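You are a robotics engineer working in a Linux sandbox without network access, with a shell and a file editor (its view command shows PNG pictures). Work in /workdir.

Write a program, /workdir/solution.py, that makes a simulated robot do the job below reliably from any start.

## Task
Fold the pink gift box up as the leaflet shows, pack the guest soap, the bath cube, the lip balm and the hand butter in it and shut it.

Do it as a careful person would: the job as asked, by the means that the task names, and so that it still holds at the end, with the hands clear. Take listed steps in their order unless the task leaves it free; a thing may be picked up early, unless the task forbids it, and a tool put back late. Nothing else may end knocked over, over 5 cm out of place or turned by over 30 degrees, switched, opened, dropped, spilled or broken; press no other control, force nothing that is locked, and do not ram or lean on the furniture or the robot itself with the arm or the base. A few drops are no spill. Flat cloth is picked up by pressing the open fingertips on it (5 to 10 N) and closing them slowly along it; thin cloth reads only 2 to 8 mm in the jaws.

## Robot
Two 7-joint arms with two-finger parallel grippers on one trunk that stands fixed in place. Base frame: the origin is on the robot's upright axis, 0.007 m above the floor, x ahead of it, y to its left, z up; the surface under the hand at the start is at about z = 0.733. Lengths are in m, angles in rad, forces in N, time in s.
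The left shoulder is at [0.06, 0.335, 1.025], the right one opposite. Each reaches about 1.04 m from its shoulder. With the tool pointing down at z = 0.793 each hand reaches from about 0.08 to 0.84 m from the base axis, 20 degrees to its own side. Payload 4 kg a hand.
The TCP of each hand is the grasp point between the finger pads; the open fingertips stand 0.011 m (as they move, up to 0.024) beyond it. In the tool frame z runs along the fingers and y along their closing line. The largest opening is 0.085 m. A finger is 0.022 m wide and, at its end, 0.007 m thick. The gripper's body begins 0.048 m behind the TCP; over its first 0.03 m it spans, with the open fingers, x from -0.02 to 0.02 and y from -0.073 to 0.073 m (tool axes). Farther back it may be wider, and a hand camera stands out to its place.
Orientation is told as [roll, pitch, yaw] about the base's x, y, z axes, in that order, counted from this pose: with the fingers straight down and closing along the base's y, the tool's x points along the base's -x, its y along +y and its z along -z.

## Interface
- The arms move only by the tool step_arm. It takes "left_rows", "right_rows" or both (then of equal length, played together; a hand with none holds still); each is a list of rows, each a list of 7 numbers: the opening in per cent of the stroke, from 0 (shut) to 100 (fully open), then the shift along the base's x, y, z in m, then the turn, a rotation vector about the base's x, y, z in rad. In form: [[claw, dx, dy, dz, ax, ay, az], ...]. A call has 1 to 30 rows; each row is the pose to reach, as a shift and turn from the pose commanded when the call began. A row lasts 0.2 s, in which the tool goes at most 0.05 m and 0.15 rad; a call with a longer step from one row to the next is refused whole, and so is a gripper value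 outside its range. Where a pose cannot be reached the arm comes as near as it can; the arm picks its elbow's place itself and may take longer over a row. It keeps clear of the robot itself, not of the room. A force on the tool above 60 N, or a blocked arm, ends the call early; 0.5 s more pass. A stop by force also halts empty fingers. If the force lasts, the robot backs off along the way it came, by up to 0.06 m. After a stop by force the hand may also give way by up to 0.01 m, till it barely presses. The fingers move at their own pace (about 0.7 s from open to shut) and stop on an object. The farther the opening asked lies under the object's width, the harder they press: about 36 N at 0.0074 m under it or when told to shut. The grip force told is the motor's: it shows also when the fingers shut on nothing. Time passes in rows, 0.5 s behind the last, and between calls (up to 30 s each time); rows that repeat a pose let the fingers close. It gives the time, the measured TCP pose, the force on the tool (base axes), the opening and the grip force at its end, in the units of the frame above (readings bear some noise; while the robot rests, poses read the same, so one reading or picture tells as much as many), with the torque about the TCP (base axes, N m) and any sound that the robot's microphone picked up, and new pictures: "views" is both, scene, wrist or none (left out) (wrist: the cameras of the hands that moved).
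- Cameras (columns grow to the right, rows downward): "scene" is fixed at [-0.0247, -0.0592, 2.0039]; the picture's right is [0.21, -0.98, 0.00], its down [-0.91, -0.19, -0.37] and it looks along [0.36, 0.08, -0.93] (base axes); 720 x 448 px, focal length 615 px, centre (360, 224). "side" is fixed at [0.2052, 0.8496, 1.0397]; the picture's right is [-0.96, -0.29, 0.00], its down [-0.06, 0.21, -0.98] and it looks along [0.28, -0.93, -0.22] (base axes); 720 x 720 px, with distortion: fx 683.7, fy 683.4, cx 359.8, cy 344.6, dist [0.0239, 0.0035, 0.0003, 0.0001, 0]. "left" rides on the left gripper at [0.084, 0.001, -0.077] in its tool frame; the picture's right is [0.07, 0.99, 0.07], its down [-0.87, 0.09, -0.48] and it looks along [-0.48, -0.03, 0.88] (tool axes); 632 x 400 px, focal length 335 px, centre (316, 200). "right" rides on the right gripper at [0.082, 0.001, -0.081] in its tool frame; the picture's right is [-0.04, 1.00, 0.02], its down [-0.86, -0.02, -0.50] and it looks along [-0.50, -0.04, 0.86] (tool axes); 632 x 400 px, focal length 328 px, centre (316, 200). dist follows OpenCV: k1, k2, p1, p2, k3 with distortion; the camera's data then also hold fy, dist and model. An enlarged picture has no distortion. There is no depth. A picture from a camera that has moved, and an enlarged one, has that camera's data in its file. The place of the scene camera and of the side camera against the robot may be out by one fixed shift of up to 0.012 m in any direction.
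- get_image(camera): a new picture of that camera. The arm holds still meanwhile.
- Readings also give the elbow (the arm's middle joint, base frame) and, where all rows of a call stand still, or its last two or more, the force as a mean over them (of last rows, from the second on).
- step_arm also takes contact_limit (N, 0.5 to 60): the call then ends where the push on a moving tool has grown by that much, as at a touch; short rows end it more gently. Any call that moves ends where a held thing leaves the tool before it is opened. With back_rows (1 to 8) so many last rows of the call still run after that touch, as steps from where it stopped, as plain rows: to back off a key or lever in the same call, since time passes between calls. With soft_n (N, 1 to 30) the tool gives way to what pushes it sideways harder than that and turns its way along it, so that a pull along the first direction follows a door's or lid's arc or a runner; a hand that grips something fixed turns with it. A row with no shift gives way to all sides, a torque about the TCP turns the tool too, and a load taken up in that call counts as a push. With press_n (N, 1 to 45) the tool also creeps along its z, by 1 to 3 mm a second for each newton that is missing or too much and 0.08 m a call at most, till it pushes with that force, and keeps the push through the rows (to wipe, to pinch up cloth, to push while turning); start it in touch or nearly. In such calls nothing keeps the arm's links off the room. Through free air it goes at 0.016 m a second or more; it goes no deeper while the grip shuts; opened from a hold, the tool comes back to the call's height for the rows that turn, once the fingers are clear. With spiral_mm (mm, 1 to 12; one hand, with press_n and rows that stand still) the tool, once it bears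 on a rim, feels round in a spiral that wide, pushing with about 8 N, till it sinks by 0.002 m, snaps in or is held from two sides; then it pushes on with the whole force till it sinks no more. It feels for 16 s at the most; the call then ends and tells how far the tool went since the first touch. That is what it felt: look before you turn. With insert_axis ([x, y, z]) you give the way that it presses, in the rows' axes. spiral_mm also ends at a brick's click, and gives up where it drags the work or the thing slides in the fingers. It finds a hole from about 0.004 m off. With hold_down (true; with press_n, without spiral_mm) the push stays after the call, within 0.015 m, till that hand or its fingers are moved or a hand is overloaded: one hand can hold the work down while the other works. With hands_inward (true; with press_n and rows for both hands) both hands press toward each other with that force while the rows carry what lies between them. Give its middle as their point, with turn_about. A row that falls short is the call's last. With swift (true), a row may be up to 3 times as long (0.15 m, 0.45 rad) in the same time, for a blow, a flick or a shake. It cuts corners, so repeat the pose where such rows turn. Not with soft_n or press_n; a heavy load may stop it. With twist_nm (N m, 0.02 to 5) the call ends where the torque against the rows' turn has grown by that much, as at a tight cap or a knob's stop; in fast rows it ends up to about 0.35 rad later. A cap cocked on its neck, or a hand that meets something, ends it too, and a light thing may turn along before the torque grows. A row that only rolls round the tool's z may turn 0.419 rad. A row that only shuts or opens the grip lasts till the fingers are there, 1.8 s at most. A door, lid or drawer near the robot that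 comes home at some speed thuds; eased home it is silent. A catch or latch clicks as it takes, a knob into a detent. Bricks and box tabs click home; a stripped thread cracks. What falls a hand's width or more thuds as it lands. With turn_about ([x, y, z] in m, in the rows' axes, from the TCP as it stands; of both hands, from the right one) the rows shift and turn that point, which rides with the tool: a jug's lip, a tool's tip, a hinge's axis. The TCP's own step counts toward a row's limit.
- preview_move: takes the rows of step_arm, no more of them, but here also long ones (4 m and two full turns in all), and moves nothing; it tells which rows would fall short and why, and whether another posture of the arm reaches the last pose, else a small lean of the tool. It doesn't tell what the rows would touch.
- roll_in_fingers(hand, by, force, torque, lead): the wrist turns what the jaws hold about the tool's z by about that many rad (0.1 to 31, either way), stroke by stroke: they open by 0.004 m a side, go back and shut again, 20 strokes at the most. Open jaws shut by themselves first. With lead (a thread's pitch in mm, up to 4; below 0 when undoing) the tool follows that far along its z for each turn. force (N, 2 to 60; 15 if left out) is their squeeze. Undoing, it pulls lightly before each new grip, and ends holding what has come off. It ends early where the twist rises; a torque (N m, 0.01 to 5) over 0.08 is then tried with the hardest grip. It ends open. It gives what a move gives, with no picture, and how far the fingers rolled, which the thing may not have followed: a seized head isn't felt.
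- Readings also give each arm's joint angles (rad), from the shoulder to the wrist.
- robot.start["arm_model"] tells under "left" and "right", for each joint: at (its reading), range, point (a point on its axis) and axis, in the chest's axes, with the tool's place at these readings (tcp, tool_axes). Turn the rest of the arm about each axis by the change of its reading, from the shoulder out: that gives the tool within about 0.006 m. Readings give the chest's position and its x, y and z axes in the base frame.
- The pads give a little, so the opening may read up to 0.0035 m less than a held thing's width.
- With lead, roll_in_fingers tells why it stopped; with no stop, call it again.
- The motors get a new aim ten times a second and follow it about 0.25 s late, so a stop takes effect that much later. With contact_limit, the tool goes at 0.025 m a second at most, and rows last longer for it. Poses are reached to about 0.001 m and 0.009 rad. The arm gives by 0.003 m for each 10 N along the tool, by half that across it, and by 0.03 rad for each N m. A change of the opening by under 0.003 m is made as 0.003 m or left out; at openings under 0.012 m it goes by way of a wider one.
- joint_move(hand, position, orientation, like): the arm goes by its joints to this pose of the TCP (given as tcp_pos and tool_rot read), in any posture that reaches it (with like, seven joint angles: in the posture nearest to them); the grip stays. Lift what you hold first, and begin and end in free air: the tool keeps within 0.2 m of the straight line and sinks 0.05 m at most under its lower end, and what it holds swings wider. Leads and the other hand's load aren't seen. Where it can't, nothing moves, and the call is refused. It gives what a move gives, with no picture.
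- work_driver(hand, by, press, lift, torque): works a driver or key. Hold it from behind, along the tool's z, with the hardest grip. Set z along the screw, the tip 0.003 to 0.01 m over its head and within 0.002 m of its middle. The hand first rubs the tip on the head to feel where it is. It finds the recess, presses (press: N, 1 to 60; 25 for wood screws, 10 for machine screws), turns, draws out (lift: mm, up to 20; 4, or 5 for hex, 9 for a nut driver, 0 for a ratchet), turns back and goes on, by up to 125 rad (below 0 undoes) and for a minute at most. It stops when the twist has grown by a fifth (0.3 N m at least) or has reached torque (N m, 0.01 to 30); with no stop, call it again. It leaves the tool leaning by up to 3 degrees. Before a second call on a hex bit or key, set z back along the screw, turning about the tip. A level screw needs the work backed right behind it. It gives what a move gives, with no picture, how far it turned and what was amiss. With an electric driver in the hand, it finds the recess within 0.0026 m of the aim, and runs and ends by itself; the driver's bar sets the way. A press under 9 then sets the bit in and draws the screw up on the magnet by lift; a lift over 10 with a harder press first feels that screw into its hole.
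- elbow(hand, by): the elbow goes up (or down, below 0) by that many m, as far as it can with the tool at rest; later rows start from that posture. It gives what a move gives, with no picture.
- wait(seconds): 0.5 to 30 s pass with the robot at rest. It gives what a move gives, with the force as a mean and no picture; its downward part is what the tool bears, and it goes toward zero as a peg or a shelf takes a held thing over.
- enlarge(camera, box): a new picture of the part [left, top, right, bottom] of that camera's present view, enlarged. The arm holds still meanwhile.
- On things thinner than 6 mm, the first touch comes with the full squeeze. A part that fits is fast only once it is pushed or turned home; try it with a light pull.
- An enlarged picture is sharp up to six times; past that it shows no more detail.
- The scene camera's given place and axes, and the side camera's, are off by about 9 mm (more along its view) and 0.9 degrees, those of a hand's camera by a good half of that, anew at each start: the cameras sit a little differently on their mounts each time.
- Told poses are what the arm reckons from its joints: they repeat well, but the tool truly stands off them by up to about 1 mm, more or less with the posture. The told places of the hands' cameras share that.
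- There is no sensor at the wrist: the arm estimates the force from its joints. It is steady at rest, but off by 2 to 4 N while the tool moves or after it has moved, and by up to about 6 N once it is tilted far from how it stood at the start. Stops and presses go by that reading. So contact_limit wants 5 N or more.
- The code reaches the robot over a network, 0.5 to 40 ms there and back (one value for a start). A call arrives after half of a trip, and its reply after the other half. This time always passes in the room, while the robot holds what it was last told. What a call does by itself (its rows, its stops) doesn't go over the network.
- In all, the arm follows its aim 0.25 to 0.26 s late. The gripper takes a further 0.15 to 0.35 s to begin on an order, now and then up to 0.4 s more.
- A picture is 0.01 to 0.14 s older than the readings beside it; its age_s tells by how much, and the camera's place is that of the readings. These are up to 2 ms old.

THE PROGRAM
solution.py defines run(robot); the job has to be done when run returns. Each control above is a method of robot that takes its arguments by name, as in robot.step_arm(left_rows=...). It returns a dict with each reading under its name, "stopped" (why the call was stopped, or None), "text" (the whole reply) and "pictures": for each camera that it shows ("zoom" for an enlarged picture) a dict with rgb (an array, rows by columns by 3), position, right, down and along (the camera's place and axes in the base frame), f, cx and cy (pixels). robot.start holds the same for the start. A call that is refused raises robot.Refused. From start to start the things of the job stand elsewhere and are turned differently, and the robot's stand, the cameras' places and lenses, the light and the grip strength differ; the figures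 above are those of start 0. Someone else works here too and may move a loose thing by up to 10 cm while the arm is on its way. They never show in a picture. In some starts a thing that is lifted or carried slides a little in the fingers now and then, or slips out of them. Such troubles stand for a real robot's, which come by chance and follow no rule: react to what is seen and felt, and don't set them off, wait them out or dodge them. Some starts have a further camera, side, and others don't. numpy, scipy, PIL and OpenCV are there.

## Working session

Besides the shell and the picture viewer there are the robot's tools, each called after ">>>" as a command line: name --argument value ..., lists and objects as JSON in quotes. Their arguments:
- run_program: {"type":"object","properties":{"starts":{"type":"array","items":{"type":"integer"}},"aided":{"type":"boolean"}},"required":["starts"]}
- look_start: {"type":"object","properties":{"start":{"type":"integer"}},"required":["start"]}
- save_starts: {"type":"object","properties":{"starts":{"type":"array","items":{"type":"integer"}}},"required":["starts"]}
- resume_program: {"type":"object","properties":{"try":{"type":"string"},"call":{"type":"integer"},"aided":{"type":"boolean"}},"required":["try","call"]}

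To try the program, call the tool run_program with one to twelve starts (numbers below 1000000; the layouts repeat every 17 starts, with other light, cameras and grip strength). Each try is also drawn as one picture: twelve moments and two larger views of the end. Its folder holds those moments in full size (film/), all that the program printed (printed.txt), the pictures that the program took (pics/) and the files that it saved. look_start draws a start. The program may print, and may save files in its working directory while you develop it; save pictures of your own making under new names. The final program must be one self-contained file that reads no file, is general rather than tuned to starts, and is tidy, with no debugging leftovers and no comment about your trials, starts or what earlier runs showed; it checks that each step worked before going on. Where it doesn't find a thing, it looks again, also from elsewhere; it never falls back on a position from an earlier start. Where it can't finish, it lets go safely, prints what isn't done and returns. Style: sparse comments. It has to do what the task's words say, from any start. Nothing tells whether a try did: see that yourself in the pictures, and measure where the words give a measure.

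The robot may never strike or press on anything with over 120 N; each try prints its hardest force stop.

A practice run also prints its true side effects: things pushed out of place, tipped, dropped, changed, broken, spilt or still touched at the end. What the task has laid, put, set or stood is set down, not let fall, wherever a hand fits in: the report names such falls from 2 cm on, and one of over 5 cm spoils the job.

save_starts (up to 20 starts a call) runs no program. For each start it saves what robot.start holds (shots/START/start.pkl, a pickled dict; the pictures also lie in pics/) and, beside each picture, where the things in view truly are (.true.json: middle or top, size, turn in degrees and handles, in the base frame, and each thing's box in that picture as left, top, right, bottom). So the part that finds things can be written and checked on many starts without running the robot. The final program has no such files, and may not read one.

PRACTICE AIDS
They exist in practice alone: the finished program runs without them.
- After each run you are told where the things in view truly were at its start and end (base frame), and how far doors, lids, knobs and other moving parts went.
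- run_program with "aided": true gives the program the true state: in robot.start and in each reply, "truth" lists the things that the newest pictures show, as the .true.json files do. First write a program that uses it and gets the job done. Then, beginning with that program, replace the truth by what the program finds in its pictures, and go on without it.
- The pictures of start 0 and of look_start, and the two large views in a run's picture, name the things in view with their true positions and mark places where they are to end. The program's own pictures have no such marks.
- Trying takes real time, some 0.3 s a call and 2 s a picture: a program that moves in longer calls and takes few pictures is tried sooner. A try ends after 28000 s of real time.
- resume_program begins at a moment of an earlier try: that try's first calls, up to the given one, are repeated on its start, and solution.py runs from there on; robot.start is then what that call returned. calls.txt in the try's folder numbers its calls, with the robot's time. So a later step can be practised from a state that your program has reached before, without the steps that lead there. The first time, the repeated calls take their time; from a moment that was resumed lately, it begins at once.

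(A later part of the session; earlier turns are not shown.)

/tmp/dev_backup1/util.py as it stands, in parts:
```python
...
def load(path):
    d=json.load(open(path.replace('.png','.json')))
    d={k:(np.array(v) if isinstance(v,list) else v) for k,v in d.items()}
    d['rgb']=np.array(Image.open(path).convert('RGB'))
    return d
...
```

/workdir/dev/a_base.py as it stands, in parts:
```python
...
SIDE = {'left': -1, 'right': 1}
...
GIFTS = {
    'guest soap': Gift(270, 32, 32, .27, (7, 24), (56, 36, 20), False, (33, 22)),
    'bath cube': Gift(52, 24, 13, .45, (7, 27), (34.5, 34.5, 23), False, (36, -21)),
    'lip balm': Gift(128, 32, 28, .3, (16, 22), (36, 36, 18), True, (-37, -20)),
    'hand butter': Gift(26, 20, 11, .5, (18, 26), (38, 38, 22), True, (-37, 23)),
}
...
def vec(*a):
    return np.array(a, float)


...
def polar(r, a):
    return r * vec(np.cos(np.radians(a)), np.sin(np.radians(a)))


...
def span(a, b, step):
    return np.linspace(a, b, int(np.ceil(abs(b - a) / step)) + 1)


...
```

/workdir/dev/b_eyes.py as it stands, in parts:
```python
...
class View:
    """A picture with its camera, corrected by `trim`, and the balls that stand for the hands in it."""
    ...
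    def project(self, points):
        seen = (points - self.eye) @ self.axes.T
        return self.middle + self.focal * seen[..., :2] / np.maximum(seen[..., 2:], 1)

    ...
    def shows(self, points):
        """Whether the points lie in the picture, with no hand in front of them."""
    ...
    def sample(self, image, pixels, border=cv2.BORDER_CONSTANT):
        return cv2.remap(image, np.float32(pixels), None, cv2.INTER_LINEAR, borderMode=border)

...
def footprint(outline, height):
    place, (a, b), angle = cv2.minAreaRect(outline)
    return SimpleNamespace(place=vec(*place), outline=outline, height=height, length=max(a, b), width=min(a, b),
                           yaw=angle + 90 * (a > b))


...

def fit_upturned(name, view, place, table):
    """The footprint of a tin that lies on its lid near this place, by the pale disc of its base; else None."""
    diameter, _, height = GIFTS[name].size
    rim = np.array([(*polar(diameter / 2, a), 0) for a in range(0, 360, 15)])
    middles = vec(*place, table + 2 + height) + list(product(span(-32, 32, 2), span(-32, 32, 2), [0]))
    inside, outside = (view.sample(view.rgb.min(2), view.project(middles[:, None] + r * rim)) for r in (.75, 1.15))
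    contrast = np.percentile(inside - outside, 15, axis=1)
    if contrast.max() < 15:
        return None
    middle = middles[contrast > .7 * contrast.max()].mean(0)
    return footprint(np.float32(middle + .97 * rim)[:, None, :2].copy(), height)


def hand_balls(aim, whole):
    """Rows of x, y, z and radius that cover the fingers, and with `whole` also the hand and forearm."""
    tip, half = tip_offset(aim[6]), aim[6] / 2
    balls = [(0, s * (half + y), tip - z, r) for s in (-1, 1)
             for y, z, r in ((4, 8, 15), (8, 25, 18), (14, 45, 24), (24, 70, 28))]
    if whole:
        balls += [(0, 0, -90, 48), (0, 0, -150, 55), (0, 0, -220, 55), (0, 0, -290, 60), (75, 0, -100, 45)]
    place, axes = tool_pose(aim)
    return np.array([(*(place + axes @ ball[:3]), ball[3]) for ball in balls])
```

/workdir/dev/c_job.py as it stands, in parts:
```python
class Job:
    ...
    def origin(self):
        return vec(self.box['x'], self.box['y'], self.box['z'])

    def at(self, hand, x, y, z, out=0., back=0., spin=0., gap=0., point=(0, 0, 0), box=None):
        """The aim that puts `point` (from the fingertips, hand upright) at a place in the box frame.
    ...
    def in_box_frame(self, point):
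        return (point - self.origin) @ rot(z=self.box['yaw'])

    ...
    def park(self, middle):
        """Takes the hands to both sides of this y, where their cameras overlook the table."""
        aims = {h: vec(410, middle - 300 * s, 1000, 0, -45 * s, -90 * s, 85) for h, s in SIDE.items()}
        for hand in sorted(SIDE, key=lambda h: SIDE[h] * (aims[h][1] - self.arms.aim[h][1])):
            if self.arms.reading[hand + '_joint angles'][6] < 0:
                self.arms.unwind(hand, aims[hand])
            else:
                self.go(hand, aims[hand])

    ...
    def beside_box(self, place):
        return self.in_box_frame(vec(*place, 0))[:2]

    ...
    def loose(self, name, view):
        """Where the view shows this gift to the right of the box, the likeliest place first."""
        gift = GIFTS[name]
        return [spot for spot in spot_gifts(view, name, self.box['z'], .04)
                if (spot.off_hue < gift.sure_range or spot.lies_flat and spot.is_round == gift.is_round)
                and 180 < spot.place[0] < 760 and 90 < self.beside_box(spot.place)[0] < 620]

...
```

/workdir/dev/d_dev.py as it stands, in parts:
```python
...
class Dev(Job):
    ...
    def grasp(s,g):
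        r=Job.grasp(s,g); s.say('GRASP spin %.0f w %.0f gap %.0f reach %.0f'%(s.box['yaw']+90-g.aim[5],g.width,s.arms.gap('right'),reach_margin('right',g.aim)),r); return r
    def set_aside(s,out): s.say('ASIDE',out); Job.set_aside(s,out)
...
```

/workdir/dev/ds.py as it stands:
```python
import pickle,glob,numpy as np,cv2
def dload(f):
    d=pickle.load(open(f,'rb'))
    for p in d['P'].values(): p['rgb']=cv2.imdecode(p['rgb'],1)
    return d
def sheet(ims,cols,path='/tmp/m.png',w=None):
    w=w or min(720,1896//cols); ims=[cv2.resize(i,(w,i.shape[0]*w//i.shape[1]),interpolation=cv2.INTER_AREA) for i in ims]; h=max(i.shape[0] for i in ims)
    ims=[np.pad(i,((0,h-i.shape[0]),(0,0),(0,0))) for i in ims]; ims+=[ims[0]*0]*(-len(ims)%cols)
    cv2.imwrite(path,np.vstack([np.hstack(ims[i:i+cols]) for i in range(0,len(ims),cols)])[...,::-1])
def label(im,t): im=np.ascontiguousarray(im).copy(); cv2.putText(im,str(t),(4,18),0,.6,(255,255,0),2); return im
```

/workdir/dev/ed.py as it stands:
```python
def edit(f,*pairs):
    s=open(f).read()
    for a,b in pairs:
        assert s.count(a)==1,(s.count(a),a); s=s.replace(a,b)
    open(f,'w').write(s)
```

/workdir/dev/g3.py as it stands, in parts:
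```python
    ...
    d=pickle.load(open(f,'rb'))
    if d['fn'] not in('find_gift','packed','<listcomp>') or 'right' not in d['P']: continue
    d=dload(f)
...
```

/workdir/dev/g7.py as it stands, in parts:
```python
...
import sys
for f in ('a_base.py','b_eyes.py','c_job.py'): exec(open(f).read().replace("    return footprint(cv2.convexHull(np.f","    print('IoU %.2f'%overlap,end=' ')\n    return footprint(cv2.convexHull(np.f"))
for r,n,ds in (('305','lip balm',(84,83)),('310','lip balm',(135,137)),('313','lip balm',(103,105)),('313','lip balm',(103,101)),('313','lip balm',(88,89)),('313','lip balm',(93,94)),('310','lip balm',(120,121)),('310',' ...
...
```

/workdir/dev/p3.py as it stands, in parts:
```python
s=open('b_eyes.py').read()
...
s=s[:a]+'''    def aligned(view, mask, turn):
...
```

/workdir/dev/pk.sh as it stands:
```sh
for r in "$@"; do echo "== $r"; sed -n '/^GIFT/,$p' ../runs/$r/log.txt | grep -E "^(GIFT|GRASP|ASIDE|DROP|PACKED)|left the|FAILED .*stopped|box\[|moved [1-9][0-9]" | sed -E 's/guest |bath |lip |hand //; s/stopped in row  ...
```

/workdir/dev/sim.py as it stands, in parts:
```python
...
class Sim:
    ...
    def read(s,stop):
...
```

>>> run_program --starts '[305,310,312,313,314]' --aided true

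```text
start 305: the program ran to its end; ended at 795 s after 623 calls; force stops 0; side effects: none; picture: runs/051_start305/film.png
truly, at the start (base frame, m): pink gift box middle [0.409, 0.134, 0.74], turned -137.0 degrees; guest soap middle [0.45, -0.234, 0.752], turned -4.0 degrees; pink gift box inside top [0.411, 0.131, 0.741], turned -137.0 degrees; bath cube middle [0.337, -0.277, 0.754], turned -104.0 degrees; lip balm middle [0.351, -0.215, 0.752], turned -98.0 degrees; hand butter middle [0.437, -0.292, 0.754], turned -98.0 degrees; pink gift box back wall middle [0.465, 0.073, 0.74], turned to -0.0 degrees (shut 90.0, open 0.0); pink gift box lid middle [0.521, 0.014, 0.74], turned to -0.0 degrees (shut 90.0, open 0.0); pink gift box left back ear middle [0.546, 0.15, 0.74], turned to 0.0 degrees (shut 90.0, open 0.0); pink gift box right back ear middle [0.383, -0.001, 0.74], turned to 0.0 degrees (shut 90.0, open 0.0); pink gift box left outer wall middle [0.496, 0.216, 0.74], turned to -0.0 degrees (shut 90.0, open 0.0); pink gift box right outer wall middle [0.321, 0.052, 0.74], turned to -0.0 degrees (shut 90.0, open 0.0); pink gift box front wall middle [0.352, 0.195, 0.74], turned to 0.0 degrees (shut 90.0, open 0.0); pink gift box left lid wing middle [0.595, 0.082, 0.74], turned to 0.0 degrees (shut 90.0, open 0.0); pink gift box right lid wing middle [0.448, -0.055, 0.74], turned to 0.0 degrees (shut 90.0, open 0.0); gift tray middle [0.394, -0.253, 0.745], turned -98.0 degrees
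truly, at the end (base frame, m): pink gift box middle [0.426, 0.136, 0.74], turned -91.0 degrees; guest soap middle [0.448, 0.102, 0.751], turned 88.0 degrees; pink gift box inside top [0.43, 0.136, 0.741], turned -91.0 degrees; bath cube middle [0.406, 0.099, 0.753], turned 88.0 degrees; lip balm middle [0.407, 0.174, 0.751], turned -72.0 degrees; hand butter middle [0.437, -0.292, 0.754], turned -98.0 degrees; pink gift box left lid wing middle [0.482, 0.236, 0.851], turned to 0.1 degrees (shut 90.0, open 0.0); pink gift box right lid wing middle [0.479, 0.034, 0.851], turned to 0.1 degrees (shut 90.0, open 0.0); pink gift box left wall top middle [0.427, 0.223, 0.798], turned to 92.8 degrees (shut 90.0, open 0.0); pink gift box right wall top middle [0.425, 0.048, 0.798], turned to 93.0 degrees (shut 90.0, open 0.0); pink gift box left outer wall middle [0.428, 0.227, 0.769], turned to 89.5 degrees (shut 90.0, open 0.0); pink gift box right outer wall middle [0.425, 0.045, 0.769], turned to 89.5 degrees (shut 90.0, open 0.0); pink gift box left inner wall middle [0.427, 0.22, 0.769], turned to 86.5 degrees (shut 90.0, open 0.0); pink gift box left front ear middle [0.397, 0.224, 0.768], turned to 89.5 degrees (shut 90.0, open 0.0); pink gift box right inner wall middle [0.425, 0.052, 0.769], turned to 86.3 degrees (shut 90.0, open 0.0); pink gift box right front ear middle [0.394, 0.049, 0.768], turned to 89.5 degrees (shut 90.0, open 0.0)
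truly, parts that move: pink gift box back wall turns from 90 (shut) to 0 (open) degrees: -0 at the start, -0 to 149.9 on the way, 89.4 at the end; pink gift box lid turns from 90 (shut) to 0 (open) degrees: -0 at the start, -0.2 to 6.5 on the way, 0.9 at the end; pink gift box left back ear turns from 90 (shut) to 0 (open) degrees: 0 at the start, -31.1 to 152.7 on the way, 89.5 at the end; pink gift box right back ear turns from 90 (shut) to 0 (open) degrees: 0 at the start, -31.1 to 154.3 on the way, 89.5 at the end; pink gift box left outer wall turns from 90 (shut) to 0 (open) degrees: -0 at the start, -0.1 to 90.4 on the way, 89.5 at the end; pink gift box right outer wall turns from 90 (shut) to 0 (open) degrees: -0 at the start, -0 to 90.4 on the way, 89.5 at the end; pink gift box front wall turns from 90 (shut) to 0 (open) degrees: 0 at the start, 0 to 145.6 on the way, 89.9 at the end; pink gift box left lid wing turns from 90 (shut) to 0 (open) degrees: 0 at the start, 0 to 0.1 on the way, 0.1 at the end
421.5 FAILED ['run', 'run', 'pack', 'put'] dropped
531.6 FAILED ['run', 'run', 'pack', 'put'] dropped
632.0 FAILED ['run', 'run', 'pack', 'put'] dropped
728.5 FAILED ['pack', 'pick', 'find_gift', 'find_gift'] the lip balm was not found
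776.3 FAILED ['pack', 'pick', 'find_gift', 'find_gift'] the lip balm was not found
795.4 FAILED ['<module>', 'run', 'run', 'pack'] the lip balm did not get into the box
Not done: packing the lip balm, packing the hand butter, shutting the box (the lip balm did not get into the box).

start 310: the program ran to its end; ended at 861 s after 665 calls; force stops 0; side effects: none; picture: runs/051_start310/film.png
truly, at the start (base frame, m): pink gift box middle [0.412, 0.23, 0.741], turned -106.0 degrees; guest soap middle [0.471, -0.077, 0.753], turned 24.0 degrees; pink gift box inside top [0.415, 0.229, 0.742], turned -106.0 degrees; bath cube middle [0.381, -0.171, 0.753], turned -55.0 degrees; lip balm middle [0.384, -0.102, 0.752], turned -70.0 degrees; hand butter middle [0.49, -0.141, 0.754], turned -70.0 degrees; pink gift box left back ear middle [0.52, 0.315, 0.741], turned to 0.0 degrees (shut 90.0, open 0.0); pink gift box back wall middle [0.492, 0.208, 0.741], turned to -0.0 degrees (shut 90.0, open 0.0); pink gift box left outer wall middle [0.444, 0.346, 0.741], turned to -0.0 degrees (shut 90.0, open 0.0); pink gift box left lid wing middle [0.598, 0.283, 0.741], turned to 0.0 degrees (shut 90.0, open 0.0); pink gift box left wall top middle [0.453, 0.377, 0.741], turned to 0.0 degrees (shut 90.0, open 0.0); pink gift box lid middle [0.57, 0.186, 0.741], turned to -0.0 degrees (shut 90.0, open 0.0); pink gift box left inner wall middle [0.461, 0.408, 0.741], turned to 0.0 degrees (shut 90.0, open 0.0); gift tray middle [0.436, -0.121, 0.745], turned -70.0 degrees; pink gift box left front ear middle [0.363, 0.359, 0.741], turned to -0.0 degrees (shut 90.0, open 0.0); pink gift box front wall middle [0.332, 0.253, 0.741], turned to 0.0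 degrees (shut 90.0, open 0.0)
truly, at the end (base frame, m): pink gift box middle [0.455, 0.228, 0.741], turned -90.0 degrees; guest soap middle [0.477, 0.194, 0.752], turned 89.0 degrees; pink gift box inside top [0.459, 0.228, 0.742], turned -90.0 degrees; bath cube middle [0.433, 0.191, 0.753], turned 89.0 degrees; lip balm middle [0.433, 0.266, 0.752], turned 100.0 degrees; hand butter middle [0.493, -0.139, 0.754], turned -70.0 degrees; pink gift box left lid wing middle [0.51, 0.329, 0.852], turned to 0.1 degrees (shut 90.0, open 0.0); pink gift box right lid wing middle [0.509, 0.127, 0.852], turned to 0.1 degrees (shut 90.0, open 0.0); pink gift box right wall top middle [0.454, 0.14, 0.799], turned to 88.9 degrees (shut 90.0, open 0.0); pink gift box left wall top middle [0.455, 0.316, 0.798], turned to 92.8 degrees (shut 90.0, open 0.0); pink gift box left outer wall middle [0.455, 0.319, 0.77], turned to 89.5 degrees (shut 90.0, open 0.0); pink gift box right outer wall middle [0.454, 0.137, 0.77], turned to 89.5 degrees (shut 90.0, open 0.0); pink gift box right inner wall middle [0.455, 0.144, 0.77], turned to 90.4 degrees (shut 90.0, open 0.0); pink gift box left inner wall middle [0.455, 0.312, 0.77], turned to 86.5 degrees (shut 90.0, open 0.0); pink gift box right front ear middle [0.424, 0.141, 0.768], turned to 89.5 degrees (shut 90.0, open 0.0); pink gift box left front ear middle [0.425, 0.316, 0.768], turned to 89.5 degrees (shut 90.0, open 0.0)
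truly, parts that move: pink gift box left back ear turns from 90 (shut) to 0 (open) degrees: 0 at the start, -52.4 to 155.5 on the way, 89.5 at the end; pink gift box back wall turns from 90 (shut) to 0 (open) degrees: -0 at the start, -0 to 154.9 on the way, 89.3 at the end; pink gift box left outer wall turns from 90 (shut) to 0 (open) degrees: -0 at the start, -0.1 to 90.5 on the way, 89.5 at the end; pink gift box left lid wing turns from 90 (shut) to 0 (open) degrees: 0 at the start, 0 to 0.1 on the way, 0.1 at the end; pink gift box left wall top turns from 90 (shut) to 0 (open) degrees: 0 at the start, 0 to 94.3 on the way, 92.8 at the end; pink gift box lid turns from 90 (shut) to 0 (open) degrees: -0 at the start, -6.3 to 8.3 on the way, 0.8 at the end; pink gift box left inner wall turns from 90 (shut) to 0 (open) degrees: 0 at the start, 0 to 101.1 on the way, 86.5 at the end; pink gift box left front ear turns from 90 (shut) to 0 (open) degrees: -0 at the start, -27.9 to 160.3 on the way, 89.5 at the end
417.2 FAILED ['run', 'run', 'pack', 'put'] dropped
514.4 FAILED ['run', 'run', 'pack', 'put'] dropped
619.1 FAILED ['run', 'run', 'pack', 'put'] dropped
792.7 FAILED ['pack', 'pick', 'find_gift', 'find_gift'] the lip balm was not found
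838.5 FAILED ['pack', 'pick', 'find_gift', 'find_gift'] the lip balm was not found
860.5 FAILED ['<module>', 'run', 'run', 'pack'] the lip balm did not get into the box
Not done: packing the lip balm, packing the hand butter, shutting the box (the lip balm did not get into the box).

start 312: the program ran to its end; ended at 912 s after 721 calls; force stops 0; side effects: none; picture: runs/051_start312/film.png
truly, at the start (base frame, m): pink gift box middle [0.412, 0.363, 0.749], turned -58.0 degrees; guest soap middle [0.44, -0.006, 0.762], turned 6.0 degrees; pink gift box inside top [0.415, 0.365, 0.751], turned -58.0 degrees; bath cube middle [0.345, -0.067, 0.764], turned -94.0 degrees; lip balm middle [0.347, -0.004, 0.761], turned -88.0 degrees; hand butter middle [0.437, -0.066, 0.763], turned -88.0 degrees; pink gift box back wall middle [0.482, 0.407, 0.749], turned to -0.0 degrees (shut 90.0, open 0.0); pink gift box lid middle [0.551, 0.45, 0.749], turned to -0.0 degrees (shut 90.0, open 0.0); pink gift box left back ear middle [0.422, 0.5, 0.749], turned to 0.0 degrees (shut 90.0, open 0.0); pink gift box right back ear middle [0.54, 0.312, 0.749], turned to 0.0 degrees (shut 90.0, open 0.0); pink gift box left lid wing middle [0.498, 0.536, 0.749], turned to 0.0 degrees (shut 90.0, open 0.0); pink gift box right lid wing middle [0.605, 0.365, 0.749], turned to 0.0 degrees (shut 90.0, open 0.0); pink gift box left outer wall middle [0.348, 0.465, 0.749], turned to -0.0 degrees (shut 90.0, open 0.0); pink gift box right outer wall middle [0.476, 0.261, 0.749], turned to -0.0 degrees (shut 90.0, open 0.0); pink gift box front wall middle [0.342, 0.319, 0.749], turned to 0.0 degrees (shut 90.0, open 0.0); pink gift box tuck flap middle [0.617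, 0.492, 0.749], turned to -0.0 degrees (shut 90.0, open 0.0)
truly, at the end (base frame, m): pink gift box middle [0.389, 0.293, 0.749], turned -90.0 degrees; guest soap middle [0.411, 0.259, 0.76], turned 89.0 degrees; pink gift box inside top [0.393, 0.293, 0.751], turned -90.0 degrees; bath cube middle [0.367, 0.258, 0.762], turned 89.0 degrees; lip balm middle [0.37, 0.33, 0.76], turned 47.0 degrees; hand butter middle [0.437, -0.066, 0.763], turned -88.0 degrees; pink gift box left lid wing middle [0.444, 0.394, 0.86], turned to 0.1 degrees (shut 90.0, open 0.0); pink gift box right lid wing middle [0.444, 0.193, 0.86], turned to 0.1 degrees (shut 90.0, open 0.0); pink gift box left wall top middle [0.389, 0.381, 0.807], turned to 93.6 degrees (shut 90.0, open 0.0); pink gift box right wall top middle [0.389, 0.206, 0.807], turned to 89.1 degrees (shut 90.0, open 0.0); pink gift box left outer wall middle [0.389, 0.384, 0.778], turned to 89.5 degrees (shut 90.0, open 0.0); pink gift box right outer wall middle [0.389, 0.202, 0.778], turned to 89.5 degrees (shut 90.0, open 0.0); pink gift box left inner wall middle [0.389, 0.377, 0.778], turned to 85.7 degrees (shut 90.0, open 0.0); pink gift box left front ear middle [0.359, 0.381, 0.777], turned to 89.5 degrees (shut 90.0, open 0.0); pink gift box right inner wall middle [0.389, 0.209, 0.779], turned to 90.2 degrees (shut 90.0, open 0.0); pink gift box right front ear middle [0.359, 0.206, 0.777], turned to 89.5 degrees (shut 90.0, open 0.0)
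truly, parts that move: pink gift box back wall turns from 90 (shut) to 0 (open) degrees: -0 at the start, -0 to 150.2 on the way, 89.4 at the end; pink gift box lid turns from 90 (shut) to 0 (open) degrees: -0 at the start, -0.2 to 7.6 on the way, 0.8 at the end; pink gift box left back ear turns from 90 (shut) to 0 (open) degrees: 0 at the start, -33 to 155.4 on the way, 89.5 at the end; pink gift box right back ear turns from 90 (shut) to 0 (open) degrees: 0 at the start, -33 to 155.4 on the way, 89.5 at the end; pink gift box left lid wing turns from 90 (shut) to 0 (open) degrees: 0 at the start, 0 to 0.1 on the way, 0.1 at the end; pink gift box right lid wing turns from 90 (shut) to 0 (open) degrees: 0 at the start, 0 to 0.1 on the way, 0.1 at the end; pink gift box left outer wall turns from 90 (shut) to 0 (open) degrees: -0 at the start, -0.1 to 90.1 on the way, 89.5 at the end; pink gift box right outer wall turns from 90 (shut) to 0 (open) degrees: -0 at the start, -0 to 90.4 on the way, 89.5 at the end
434.5 FAILED ['run', 'run', 'pack', 'put'] dropped
569.3 FAILED ['run', 'run', 'pack', 'put'] dropped
666.4 FAILED ['run', 'run', 'pack', 'put'] dropped
840.2 FAILED ['pack', 'pick', 'find_gift', 'find_gift'] the lip balm was not found
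889.5 FAILED ['pack', 'pick', 'find_gift', 'find_gift'] the lip balm was not found
911.5 FAILED ['<module>', 'run', 'run', 'pack'] the lip balm did not get into the box
Not done: packing the lip balm, packing the hand butter, shutting the box (the lip balm did not get into the box).

start 313: the program ran to its end; ended at 864 s after 679 calls; force stops 0; side effects: none; picture: runs/051_start313/film.png
truly, at the start (base frame, m): pink gift box middle [0.441, 0.19, 0.735], turned -94.0 degrees; guest soap middle [0.48, -0.123, 0.747], turned 8.0 degrees; pink gift box inside top [0.445, 0.189, 0.736], turned -94.0 degrees; bath cube middle [0.388, -0.188, 0.748], turned -92.0 degrees; lip balm middle [0.388, -0.123, 0.747], turned -86.0 degrees; hand butter middle [0.479, -0.184, 0.749], turned -86.0 degrees; pink gift box back wall middle [0.524, 0.184, 0.735], turned to -0.0 degrees (shut 90.0, open 0.0); pink gift box lid middle [0.605, 0.179, 0.735], turned to -0.0 degrees (shut 90.0, open 0.0); pink gift box right back ear middle [0.515, 0.074, 0.735], turned to 0.0 degrees (shut 90.0, open 0.0); pink gift box left back ear middle [0.529, 0.295, 0.735], turned to 0.0 degrees (shut 90.0, open 0.0); pink gift box right lid wing middle [0.599, 0.079, 0.735], turned to 0.0 degrees (shut 90.0, open 0.0); pink gift box right outer wall middle [0.433, 0.07, 0.735], turned to -0.0 degrees (shut 90.0, open 0.0); pink gift box left lid wing middle [0.612, 0.28, 0.735], turned to 0.0 degrees (shut 90.0, open 0.0); pink gift box left outer wall middle [0.448, 0.309, 0.735], turned to -0.0 degrees (shut 90.0, open 0.0); pink gift box front wall middle [0.358, 0.195, 0.735], turned to 0.0 degrees (shut 90.0, open 0.0); pink gift box right wall top middle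 [0.431, 0.037, 0.735], turned to 0.0 degrees (shut 90.0, open 0.0)
truly, at the end (base frame, m): pink gift box middle [0.436, 0.202, 0.735], turned -90.0 degrees; guest soap middle [0.458, 0.169, 0.746], turned 88.0 degrees; pink gift box inside top [0.44, 0.202, 0.736], turned -90.0 degrees; bath cube middle [0.415, 0.165, 0.747], turned 179.0 degrees; lip balm middle [0.416, 0.241, 0.745], turned -159.0 degrees; hand butter middle [0.479, -0.183, 0.749], turned -86.0 degrees; pink gift box left lid wing middle [0.491, 0.303, 0.846], turned to 0.1 degrees (shut 90.0, open 0.0); pink gift box right lid wing middle [0.491, 0.102, 0.846], turned to 0.1 degrees (shut 90.0, open 0.0); pink gift box left wall top middle [0.436, 0.29, 0.793], turned to 93.7 degrees (shut 90.0, open 0.0); pink gift box right wall top middle [0.436, 0.115, 0.793], turned to 86.1 degrees (shut 90.0, open 0.0); pink gift box left outer wall middle [0.436, 0.293, 0.764], turned to 89.5 degrees (shut 90.0, open 0.0); pink gift box right outer wall middle [0.436, 0.111, 0.764], turned to 89.5 degrees (shut 90.0, open 0.0); pink gift box left inner wall middle [0.436, 0.286, 0.764], turned to 85.6 degrees (shut 90.0, open 0.0); pink gift box left front ear middle [0.406, 0.29, 0.763], turned to 89.5 degrees (shut 90.0, open 0.0); pink gift box right inner wall middle [0.436, 0.119, 0.765], turned to 93.2 degrees (shut 90.0, open 0.0); pink gift box right front ear middle [0.405, 0.115, 0.763], turned to 89.5 degrees (shut 90.0, open 0.0)
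truly, parts that move: pink gift box back wall turns from 90 (shut) to 0 (open) degrees: -0 at the start, -0 to 156.3 on the way, 89.3 at the end; pink gift box lid turns from 90 (shut) to 0 (open) degrees: -0 at the start, -9 to 7.6 on the way, 0.7 at the end; pink gift box right back ear turns from 90 (shut) to 0 (open) degrees: 0 at the start, -55.9 to 154.3 on the way, 89.5 at the end; pink gift box left back ear turns from 90 (shut) to 0 (open) degrees: 0 at the start, -55.9 to 155.5 on the way, 89.5 at the end; pink gift box right lid wing turns from 90 (shut) to 0 (open) degrees: 0 at the start, 0 to 0.1 on the way, 0.1 at the end; pink gift box right outer wall turns from 90 (shut) to 0 (open) degrees: -0 at the start, -0 to 90.4 on the way, 89.5 at the end; pink gift box left lid wing turns from 90 (shut) to 0 (open) degrees: 0 at the start, 0 to 0.1 on the way, 0.1 at the end; pink gift box left outer wall turns from 90 (shut) to 0 (open) degrees: -0 at the start, -0.1 to 90.6 on the way, 89.5 at the end
421.3 FAILED ['run', 'run', 'pack', 'put'] dropped
517.2 FAILED ['run', 'run', 'pack', 'put'] dropped
645.3 FAILED ['run', 'run', 'pack', 'put'] dropped
797.1 FAILED ['pack', 'pick', 'find_gift', 'find_gift'] the lip balm was not found
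842.8 FAILED ['pack', 'pick', 'find_gift', 'find_gift'] the lip balm was not found
864.1 FAILED ['<module>', 'run', 'run', 'pack'] the lip balm did not get into the box
Not done: packing the lip balm, packing the hand butter, shutting the box (the lip balm did not get into the box).

start 314: the program ran to its end; ended at 1013 s after 813 calls; force stops 0; side effects: none; picture: runs/051_start314/film.png
truly, at the start (base frame, m): pink gift box middle [0.416, 0.238, 0.751], turned -68.0 degrees; guest soap middle [0.511, -0.062, 0.763], turned 7.0 degrees; pink gift box inside top [0.42, 0.24, 0.752], turned -68.0 degrees; bath cube middle [0.419, -0.13, 0.765], turned -93.0 degrees; lip balm middle [0.42, -0.061, 0.762], turned -87.0 degrees; hand butter middle [0.51, -0.127, 0.764], turned -87.0 degrees; gift tray middle [0.465, -0.093, 0.755], turned -87.0 degrees; pink gift box back wall middle [0.493, 0.27, 0.751], turned to -0.0 degrees (shut 90.0, open 0.0); pink gift box right back ear middle [0.534, 0.166, 0.751], turned to 0.0 degrees (shut 90.0, open 0.0); pink gift box right outer wall middle [0.462, 0.127, 0.751], turned to -0.0 degrees (shut 90.0, open 0.0); pink gift box lid middle [0.568, 0.3, 0.751], turned to -0.0 degrees (shut 90.0, open 0.0); pink gift box right lid wing middle [0.607, 0.207, 0.751], turned to 0.0 degrees (shut 90.0, open 0.0); pink gift box right wall top middle [0.474, 0.097, 0.751], turned to 0.0 degrees (shut 90.0, open 0.0); pink gift box left back ear middle [0.45, 0.372, 0.751], turned to 0.0 degrees (shut 90.0, open 0.0); pink gift box front wall middle [0.34, 0.207, 0.751], turned to 0.0 degrees (shut 90.0, open 0.0); pink gift box right inner wall middle [0.486, 0.068, 0.751], turned to 0.0 degrees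 (shut 90.0, open 0.0)
truly, at the end (base frame, m): pink gift box middle [0.444, 0.241, 0.751], turned -92.0 degrees; guest soap middle [0.465, 0.206, 0.762], turned 87.0 degrees; pink gift box inside top [0.448, 0.241, 0.752], turned -92.0 degrees; bath cube middle [0.421, 0.206, 0.764], turned 86.0 degrees; lip balm middle [0.425, 0.278, 0.761], turned -151.0 degrees; hand butter middle [0.51, -0.127, 0.764], turned -87.0 degrees; pink gift box left lid wing middle [0.503, 0.339, 0.862], turned to 0.1 degrees (shut 90.0, open 0.0); pink gift box right lid wing middle [0.495, 0.138, 0.862], turned to 0.0 degrees (shut 90.0, open 0.0); pink gift box left wall top middle [0.448, 0.328, 0.809], turned to 93.1 degrees (shut 90.0, open 0.0); pink gift box right wall top middle [0.44, 0.153, 0.809], turned to 89.0 degrees (shut 90.0, open 0.0); pink gift box left outer wall middle [0.448, 0.332, 0.78], turned to 89.5 degrees (shut 90.0, open 0.0); pink gift box right outer wall middle [0.44, 0.15, 0.78], turned to 89.5 degrees (shut 90.0, open 0.0); pink gift box left inner wall middle [0.448, 0.325, 0.78], turned to 86.2 degrees (shut 90.0, open 0.0); pink gift box left front ear middle [0.417, 0.33, 0.778], turned to 89.5 degrees (shut 90.0, open 0.0); pink gift box right inner wall middle [0.441, 0.157, 0.78], turned to 90.3 degrees (shut 90.0, open 0.0); pink gift box right front ear middle [0.41, 0.155, 0.778], turned to 89.5 degrees (shut 90.0, open 0.0)
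truly, parts that move: pink gift box back wall turns from 90 (shut) to 0 (open) degrees: -0 at the start, -0 to 150.3 on the way, 89.4 at the end; pink gift box right back ear turns from 90 (shut) to 0 (open) degrees: 0 at the start, -33.1 to 155.2 on the way, 89.5 at the end; pink gift box right outer wall turns from 90 (shut) to 0 (open) degrees: -0 at the start, -0 to 90.5 on the way, 89.5 at the end; pink gift box lid turns from 90 (shut) to 0 (open) degrees: -0 at the start, -0.3 to 7.4 on the way, 0.6 at the end; pink gift box right lid wing turns from 90 (shut) to 0 (open) degrees: 0 at the start, 0 to 0 on the way, 0 at the end; pink gift box right wall top turns from 90 (shut) to 0 (open) degrees: 0 at the start, 0 to 97 on the way, 89 at the end; pink gift box left back ear turns from 90 (shut) to 0 (open) degrees: 0 at the start, -33.1 to 156.1 on the way, 89.5 at the end; pink gift box front wall turns from 90 (shut) to 0 (open) degrees: 0 at the start, 0 to 145.2 on the way, 89.9 at the end
422.6 FAILED ['pack', 'pick', 'set_aside', 'put'] dropped
590.9 FAILED ['run', 'run', 'pack', 'put'] dropped
690.5 FAILED ['run', 'run', 'pack', 'put'] dropped
942.7 FAILED ['pack', 'pick', 'find_gift', 'find_gift'] the lip balm was not found
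991.3 FAILED ['pack', 'pick', 'find_gift', 'find_gift'] the lip balm was not found
1013.1 FAILED ['<module>', 'run', 'run', 'pack'] the lip balm did not get into the box
Not done: packing the lip balm, packing the hand butter, shutting the box (the lip balm did not get into the box).
```

```bash
cd /workdir/dev; ./pk.sh 051_start310 051_start312 051_start314 | grep -v "^PACKED.*False" | sed 's/GIFT //; s/GRASP spin/ g/' | tr '\n' ';' | sed 's/;==/\n==/g; s/;PACKED/\nPACKED/g'; echo; cat > g8.py <<'E'
from ds import *
import sys
for f in ('a_base.py','b_eyes.py','c_job.py'): exec(open(f).read().replace("    if contrast.max() < 15:","    print('c%.0f'%contrast.max(),end=' ')\n    if contrast.max() < 15:"))
ims=[]
for r in sorted(glob.glob('../runs/051*')):
  k=0
  for f in sorted(glob.glob(r+'/d*.pkl')):
    d=pickle.load(open(f,'rb'))
    if d['fn'] not in('packed','<listcomp>') or d['a'] is not None: continue
    d=dload(f); j=Job.__new__(Job); j.box=d['box']; n='lip balm'; c=j.in_box_frame(vec(*d['T'][n]['centre'])*1000)
    if c[0]<80:
        k+=1
        if k>2: break
    o=[]
    for cam in ('right','left'):
        v=View(cam,d['P'][cam],d['trims'][cam],np.zeros((1,4))); s=fit_upturned(n,v,j.at('right',-37,-20,0)[:2],j.box['z']); o.append(s and (j.beside_box(s.place)-c[:2]).round())
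        if c[0]<80 and r[-1] in '50': ims.append(d['P'][cam]['rgb'])
    print('IN' if c[0]<80 else '',*[x for x in o if x is not None],end='; ')
  print()
sheet(ims,4)
E
python3 g8.py
```

```text
== 051_start310;d33 soap [305 17] 54x35x20 flat err [0 -0] z15 tilt 0; g 66 w 54 gap 53 True;DROP soap drop 150;d41 soap [151 -12] 53x34x20 flat err [0 -0] z11 tilt 0; g 90 w 35 gap 34 True;ASIDE 50;d45 soap [212 -11] 52x34x20 flat err [-0 0] z11 tilt 0; g -1 w 52 gap 53 True
PACKED soap True [34 22 14];d50 cube [399 -73] 33x33x23 flat err [1 0] z15 tilt 0; g 56 w 33 gap 32 True;DROP cube drop 180;d57 cube [182 -13] 31x30x23 flat err [1 1] z12 tilt 0; g 90 w 33 gap 33 True;ASIDE 50;d61 cube [210 -11] 31x30x23 flat err [1 1] z12 tilt 0;d64 cube [210 -11] 31x30x23 flat err [1 1] z12 tilt 0; g 88 w 30 gap 32 True
PACKED cube True [37 -22 15];d69 balm [328 -66] 37x37x18 flat err [1 -0] z14 tilt 0; g 78 w 37 gap 38 True;DROP balm drop 135;d78 balm [139 -39] 36x18x35 FIT err [-0 1] z20 tilt 85; g 90 w 22 gap 19 True;ASIDE 50;d83 balm [236 -12] 36x18x35 FIT err [0 1] z20 tilt 85;d87 balm [236 -12] 36x18x35 FIT err [0 1] z20 tilt 85; g 6 w 36 gap 38 True;ASIDE 50;d92 balm [217 -10] 35x35x18 FIT err [2 1] z11 tilt 180;d96 balm [218 -9] 35x35x18 FIT err [0 1] z11 tilt 180; g 82 w 35 gap 37 True
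== 051_start312;d33 soap [299 51] 53x35x20 flat err [1 0] z15 tilt 0; g 84 w 53 gap 53 True;DROP soap tumble 170;d42 soap [172 -33] 56x20x36 FIT err [-1 1] z18 tilt 90; g 90 w 58 gap 53 True;ASIDE 50;d47 soap [213 -9] 56x20x36 FIT err [-1 2] z18 tilt 90; g 96 w 56 gap 54 True;ASIDE 50;d51 soap [218 -10] 53x35x20 flat err [0 2] z10 tilt 180; g 92 w 53 gap 53 True
PACKED soap True [34 21 18];d56 cube [361 -45] 34x33x23 flat err [1 1] z17 tilt 0; g 94 w 33 gap 33 True;DROP cube drop 180;d64 cube [181 -11] 32x31x23 flat err [-33 -179] z17 tilt 0; g 90 w 31 gap 33 True;ASIDE 50;d68 cube [212 -10] 32x31x23 flat err [-34 -148] z17 tilt 0; g 90 w 31 gap 33 True
PACKED cube True [35 -23 15];d73 balm [300 -41] 34x33x18 flat err [0 1] z14 tilt 0; g 75 w 34 gap 35 True;DROP balm drop 105;d89 balm [174 -23] 35x35x18 FIT err [-0 1] z10 tilt 180;d101 balm [174 -23] 35x35x18 FIT err [-0 1] z10 tilt 180; g 90 w 35 gap 34 True;ASIDE 50;d106 balm [212 -9] 35x35x18 FIT err [0 1] z10 tilt 180;d110 balm [212 -10] 35x35x18 FIT err [1 1] z10 tilt 180; g 82 w 35 gap 34 True
== 051_start314;d33 soap [299 79] 61x39x20 flat err [-0 1] z15 tilt 0; g -9 w 39 gap 38 True;DROP soap tumble 135;d42 soap [146 -15] 36x20x56 FIT err [-1 -0] z31 tilt 90; g 90 w 37 gap 38 True;ASIDE 50;d48 soap [211 -9] 36x20x56 FIT err [-1 -0] z31 tilt 90;d53 soap [211 -8] 36x20x56 FIT err [-1 0] z31 tilt 90; g 88 w 36 gap 39 True;ASIDE 50;d57 soap [232 -9] 60x41x20 flat err [-0 1] z17 tilt 168; g 90 w 41 gap 38 True;ASIDE -14;d61 soap [214 -11] 58x38x20 flat err [-0 2] z11 tilt 180; g -0 w 58 gap 60 True
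PACKED soap True [33 22 14];d66 cube [371 -11] 34x32x23 flat err [0 0] z17 tilt 0; g 90 w 32 gap 33 True;DROP cube drop 105;d74 cube [142 -7] 33x32x23 flat err [0 0] z13 tilt 180; g 90 w 33 gap 34 True;ASIDE 50;d79 cube [211 -11] 32x32x23 flat err [-0 0] z13 tilt 179; g 90 w 32 gap 33 True
PACKED cube True [35 -22 16];d84 balm [302 -12] 32x31x18 flat err [0 0] z14 tilt 0; g 75 w 32 gap 33 True;DROP balm drop 230;d92 balm [235 -29] 36x18x35 FIT err [1 1] z18 tilt 86;d96 balm [235 -28] 36x18x35 FIT err [0 1] z18 tilt 86; g 76 w 18 gap 17 True;ASIDE -14;d102 balm [206 -7] 36x18x35 FIT err [-1 1] z18 tilt 94;d107 balm [206 -7] 36x18x35 FIT err [-1 1] z18 tilt 94; g -2 w 36 gap 33 True;ASIDE 50;d122 balm [219 -11] 35x35x18 FIT err [-1 1] z10 tilt 180;d136 balm [219 -11] 35x35x18 FIT err [-1 1] z10 tilt 180; g 80 w 35 gap 32 True;
c4 c3 ; c4 c3 ; c5 c4 ; c7 c4 ; c5 c5 ; c8 c7 ; c8 c6 ; c5 c8 ; c11 c74 IN [ 1. -1.]; c11 c100 IN [ 0. -3.]; 
c4 c4 ; c4 c4 ; c8 c4 ; c8 c6 ; c10 c7 ; c10 c6 ; c9 c6 ; c7 c8 ; c12 c29 IN [ 1. -1.]; c11 c105 IN [ 1. -1.]; 
c6 c5 ; c4 c4 ; c6 c7 ; c6 c7 ; c5 c5 ; c7 c8 ; c7 c7 ; c5 c8 ; c10 c59 IN [-0. -2.]; c13 c98 IN [ 0. -1.]; 
c3 c3 ; c3 c2 ; c7 c7 ; c9 c5 ; c3 c5 ; c6 c5 ; c7 c7 ; c7 c10 ; c13 c78 IN [0. 0.]; c16 c118 IN [12. 32.] [0. 0.]; 
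c4 c3 ; c6 c4 ; c8 c7 ; c10 c6 ; c5 c5 ; c8 c8 ; c8 c9 ; c7 c9 ; c16 c57 IN [-2. -7.] [ 1. -1.]; c13 c101 IN [ 1. -0.]; 
```

View /tmp/m.png

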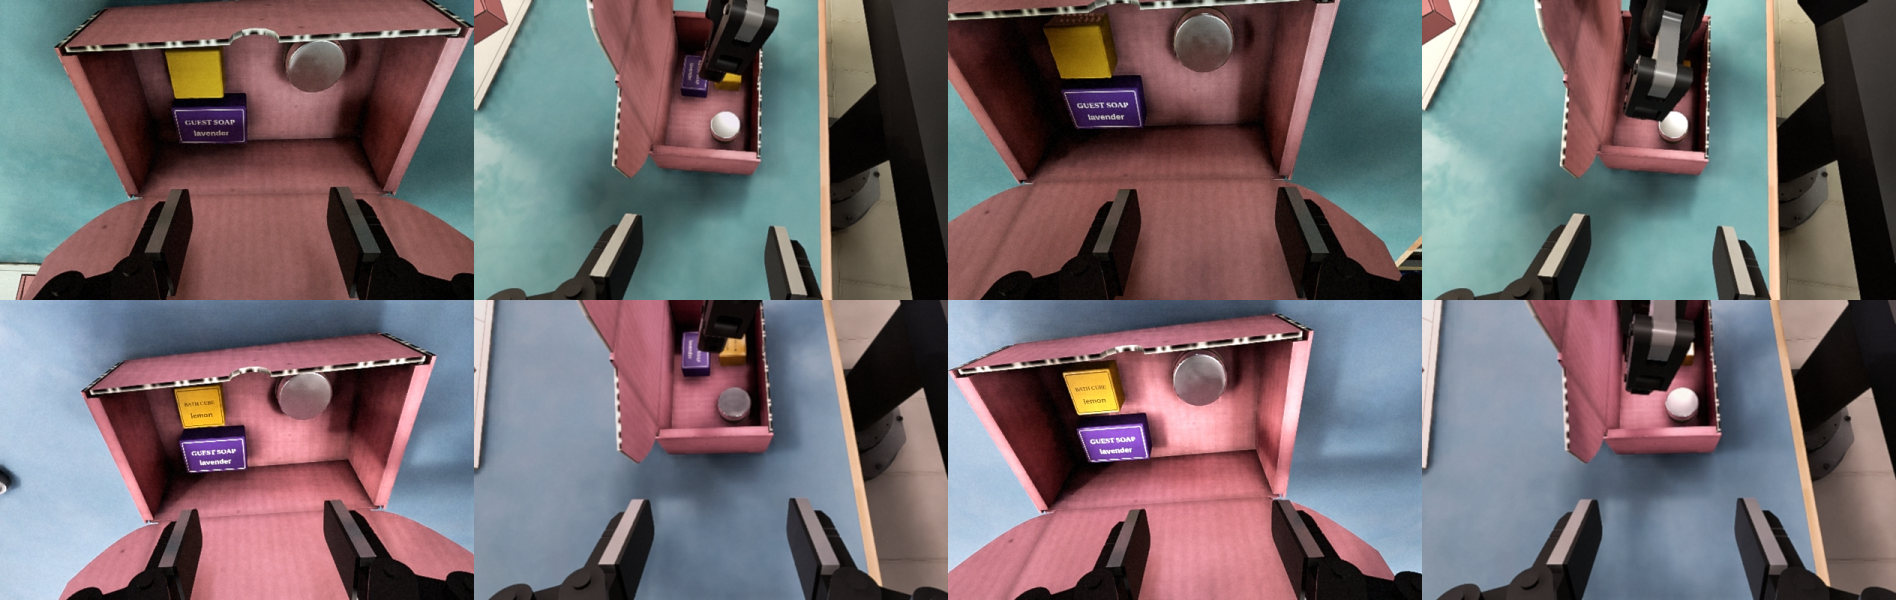

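```bash
cd /workdir/dev; cat > p6.py <<'E'
from ed import edit
s=open('b_eyes.py').read()
a=s.index("def fit_upturned("); b=s.index("def hand_balls")
s=s[:a]+'''def spot_upturned(view, name, table, place, reach):
    """The footprint, if any, of a tin that lies on its lid near this place, by the pale disc of its base."""
    if not GIFTS[name].is_round:
        return []
    diameter, _, height = GIFTS[name].size
    rim = np.array([(*polar(diameter / 2, a), 0) for a in range(0, 360, 15)])
    steps = span(-reach, reach, 2)
    middles = vec(*place, table + 2 + height) + list(product(steps, steps, [0]))
    pale = view.rgb.min(2) - view.pink.clip(0)
    inside, outside = (view.sample(pale, view.project(middles[:, None] + r * rim), cv2.BORDER_REPLICATE)
                       for r in (.75, 1.15))
    contrast = np.percentile(inside - outside, 15, axis=1)
    best = (contrast >= .7 * contrast.max()) & (np.linalg.norm(middles - middles[contrast.argmax()], axis=1) < 10)
    if contrast.max() < 22:
        return []
    return [footprint(cv2.convexHull(np.float32(middles[best, :2].mean(0) + rim[:, :2])), height)]


'''+s[b:]
open('b_eyes.py','w').write(s)
E
python3 p6.py; cat > g8.py <<'E'
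from ds import *
import sys
for f in ('a_base.py','b_eyes.py','c_job.py'): exec(open(f).read().replace("    if contrast.max() < 22:","    CM.append(contrast.max())\n    if contrast.max() < 22:"))
import collections
R=collections.defaultdict(list); n='lip balm'; ims=[]
for f in sorted(glob.glob('../runs/051*/d*.pkl')):
    d=pickle.load(open(f,'rb'))
    if d['fn'] not in('packed','overlook') or d['a'] is not None: continue
    d=dload(f); j=Job.__new__(Job); j.box=d['box']; C=vec(*d['T'][n]['centre'])*1000; c=j.in_box_frame(C); up=d['T'][n]['tilt']>170
    for cam in d['P']:
        CM=[]; v=View(cam,d['P'][cam],d['trims'][cam],np.vstack([hand_balls(d['aim'][h],h!=cam) for h in SIDE]))
        if d['fn']=='packed': s=spot_upturned(v,n,j.box['z'],j.origin[:2],62); there=c[0]<80
        else:
            s=spot_upturned(v,n,j.box['z'],v.eye[:2],120); there=up and abs(C-v.eye)[:2].max()<110 and v.shows(C[None])[0] and c[0]>90
            if up and c[0]>90 and np.linalg.norm((C-v.eye)[:2])>100 and v.shows(C[None])[0]: R['band'].append(len([x for x in j.loose(n,v) if np.linalg.norm(x.place-C[:2])<40])); R['band'][-1] or print(f[12:],(v.eye-C).round(),v.project(C).round())
        R[d['fn'],cam,bool(there)].append(CM[0])
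for k in R: print(k,len(R[k]),np.percentile(R[k],(0,5,50,95,100)).round())
E
python3 g8.py
```

```text
('overlook', 'right', False) 215 [ 3.  4.  8. 18. 65.]
('packed', 'right', False) 40 [ 4.  5.  8. 20. 36.]
('packed', 'left', False) 40 [ 3.  4.  9. 30. 41.]
('overlook', 'right', True) 23 [  6.   9.  63. 113. 119.]
('packed', 'right', True) 30 [ 7.  9. 13. 39. 43.]
('packed', 'left', True) 30 [ 62.  71. 121. 156. 157.]
band 18 [1. 1. 1. 1. 1.]
```

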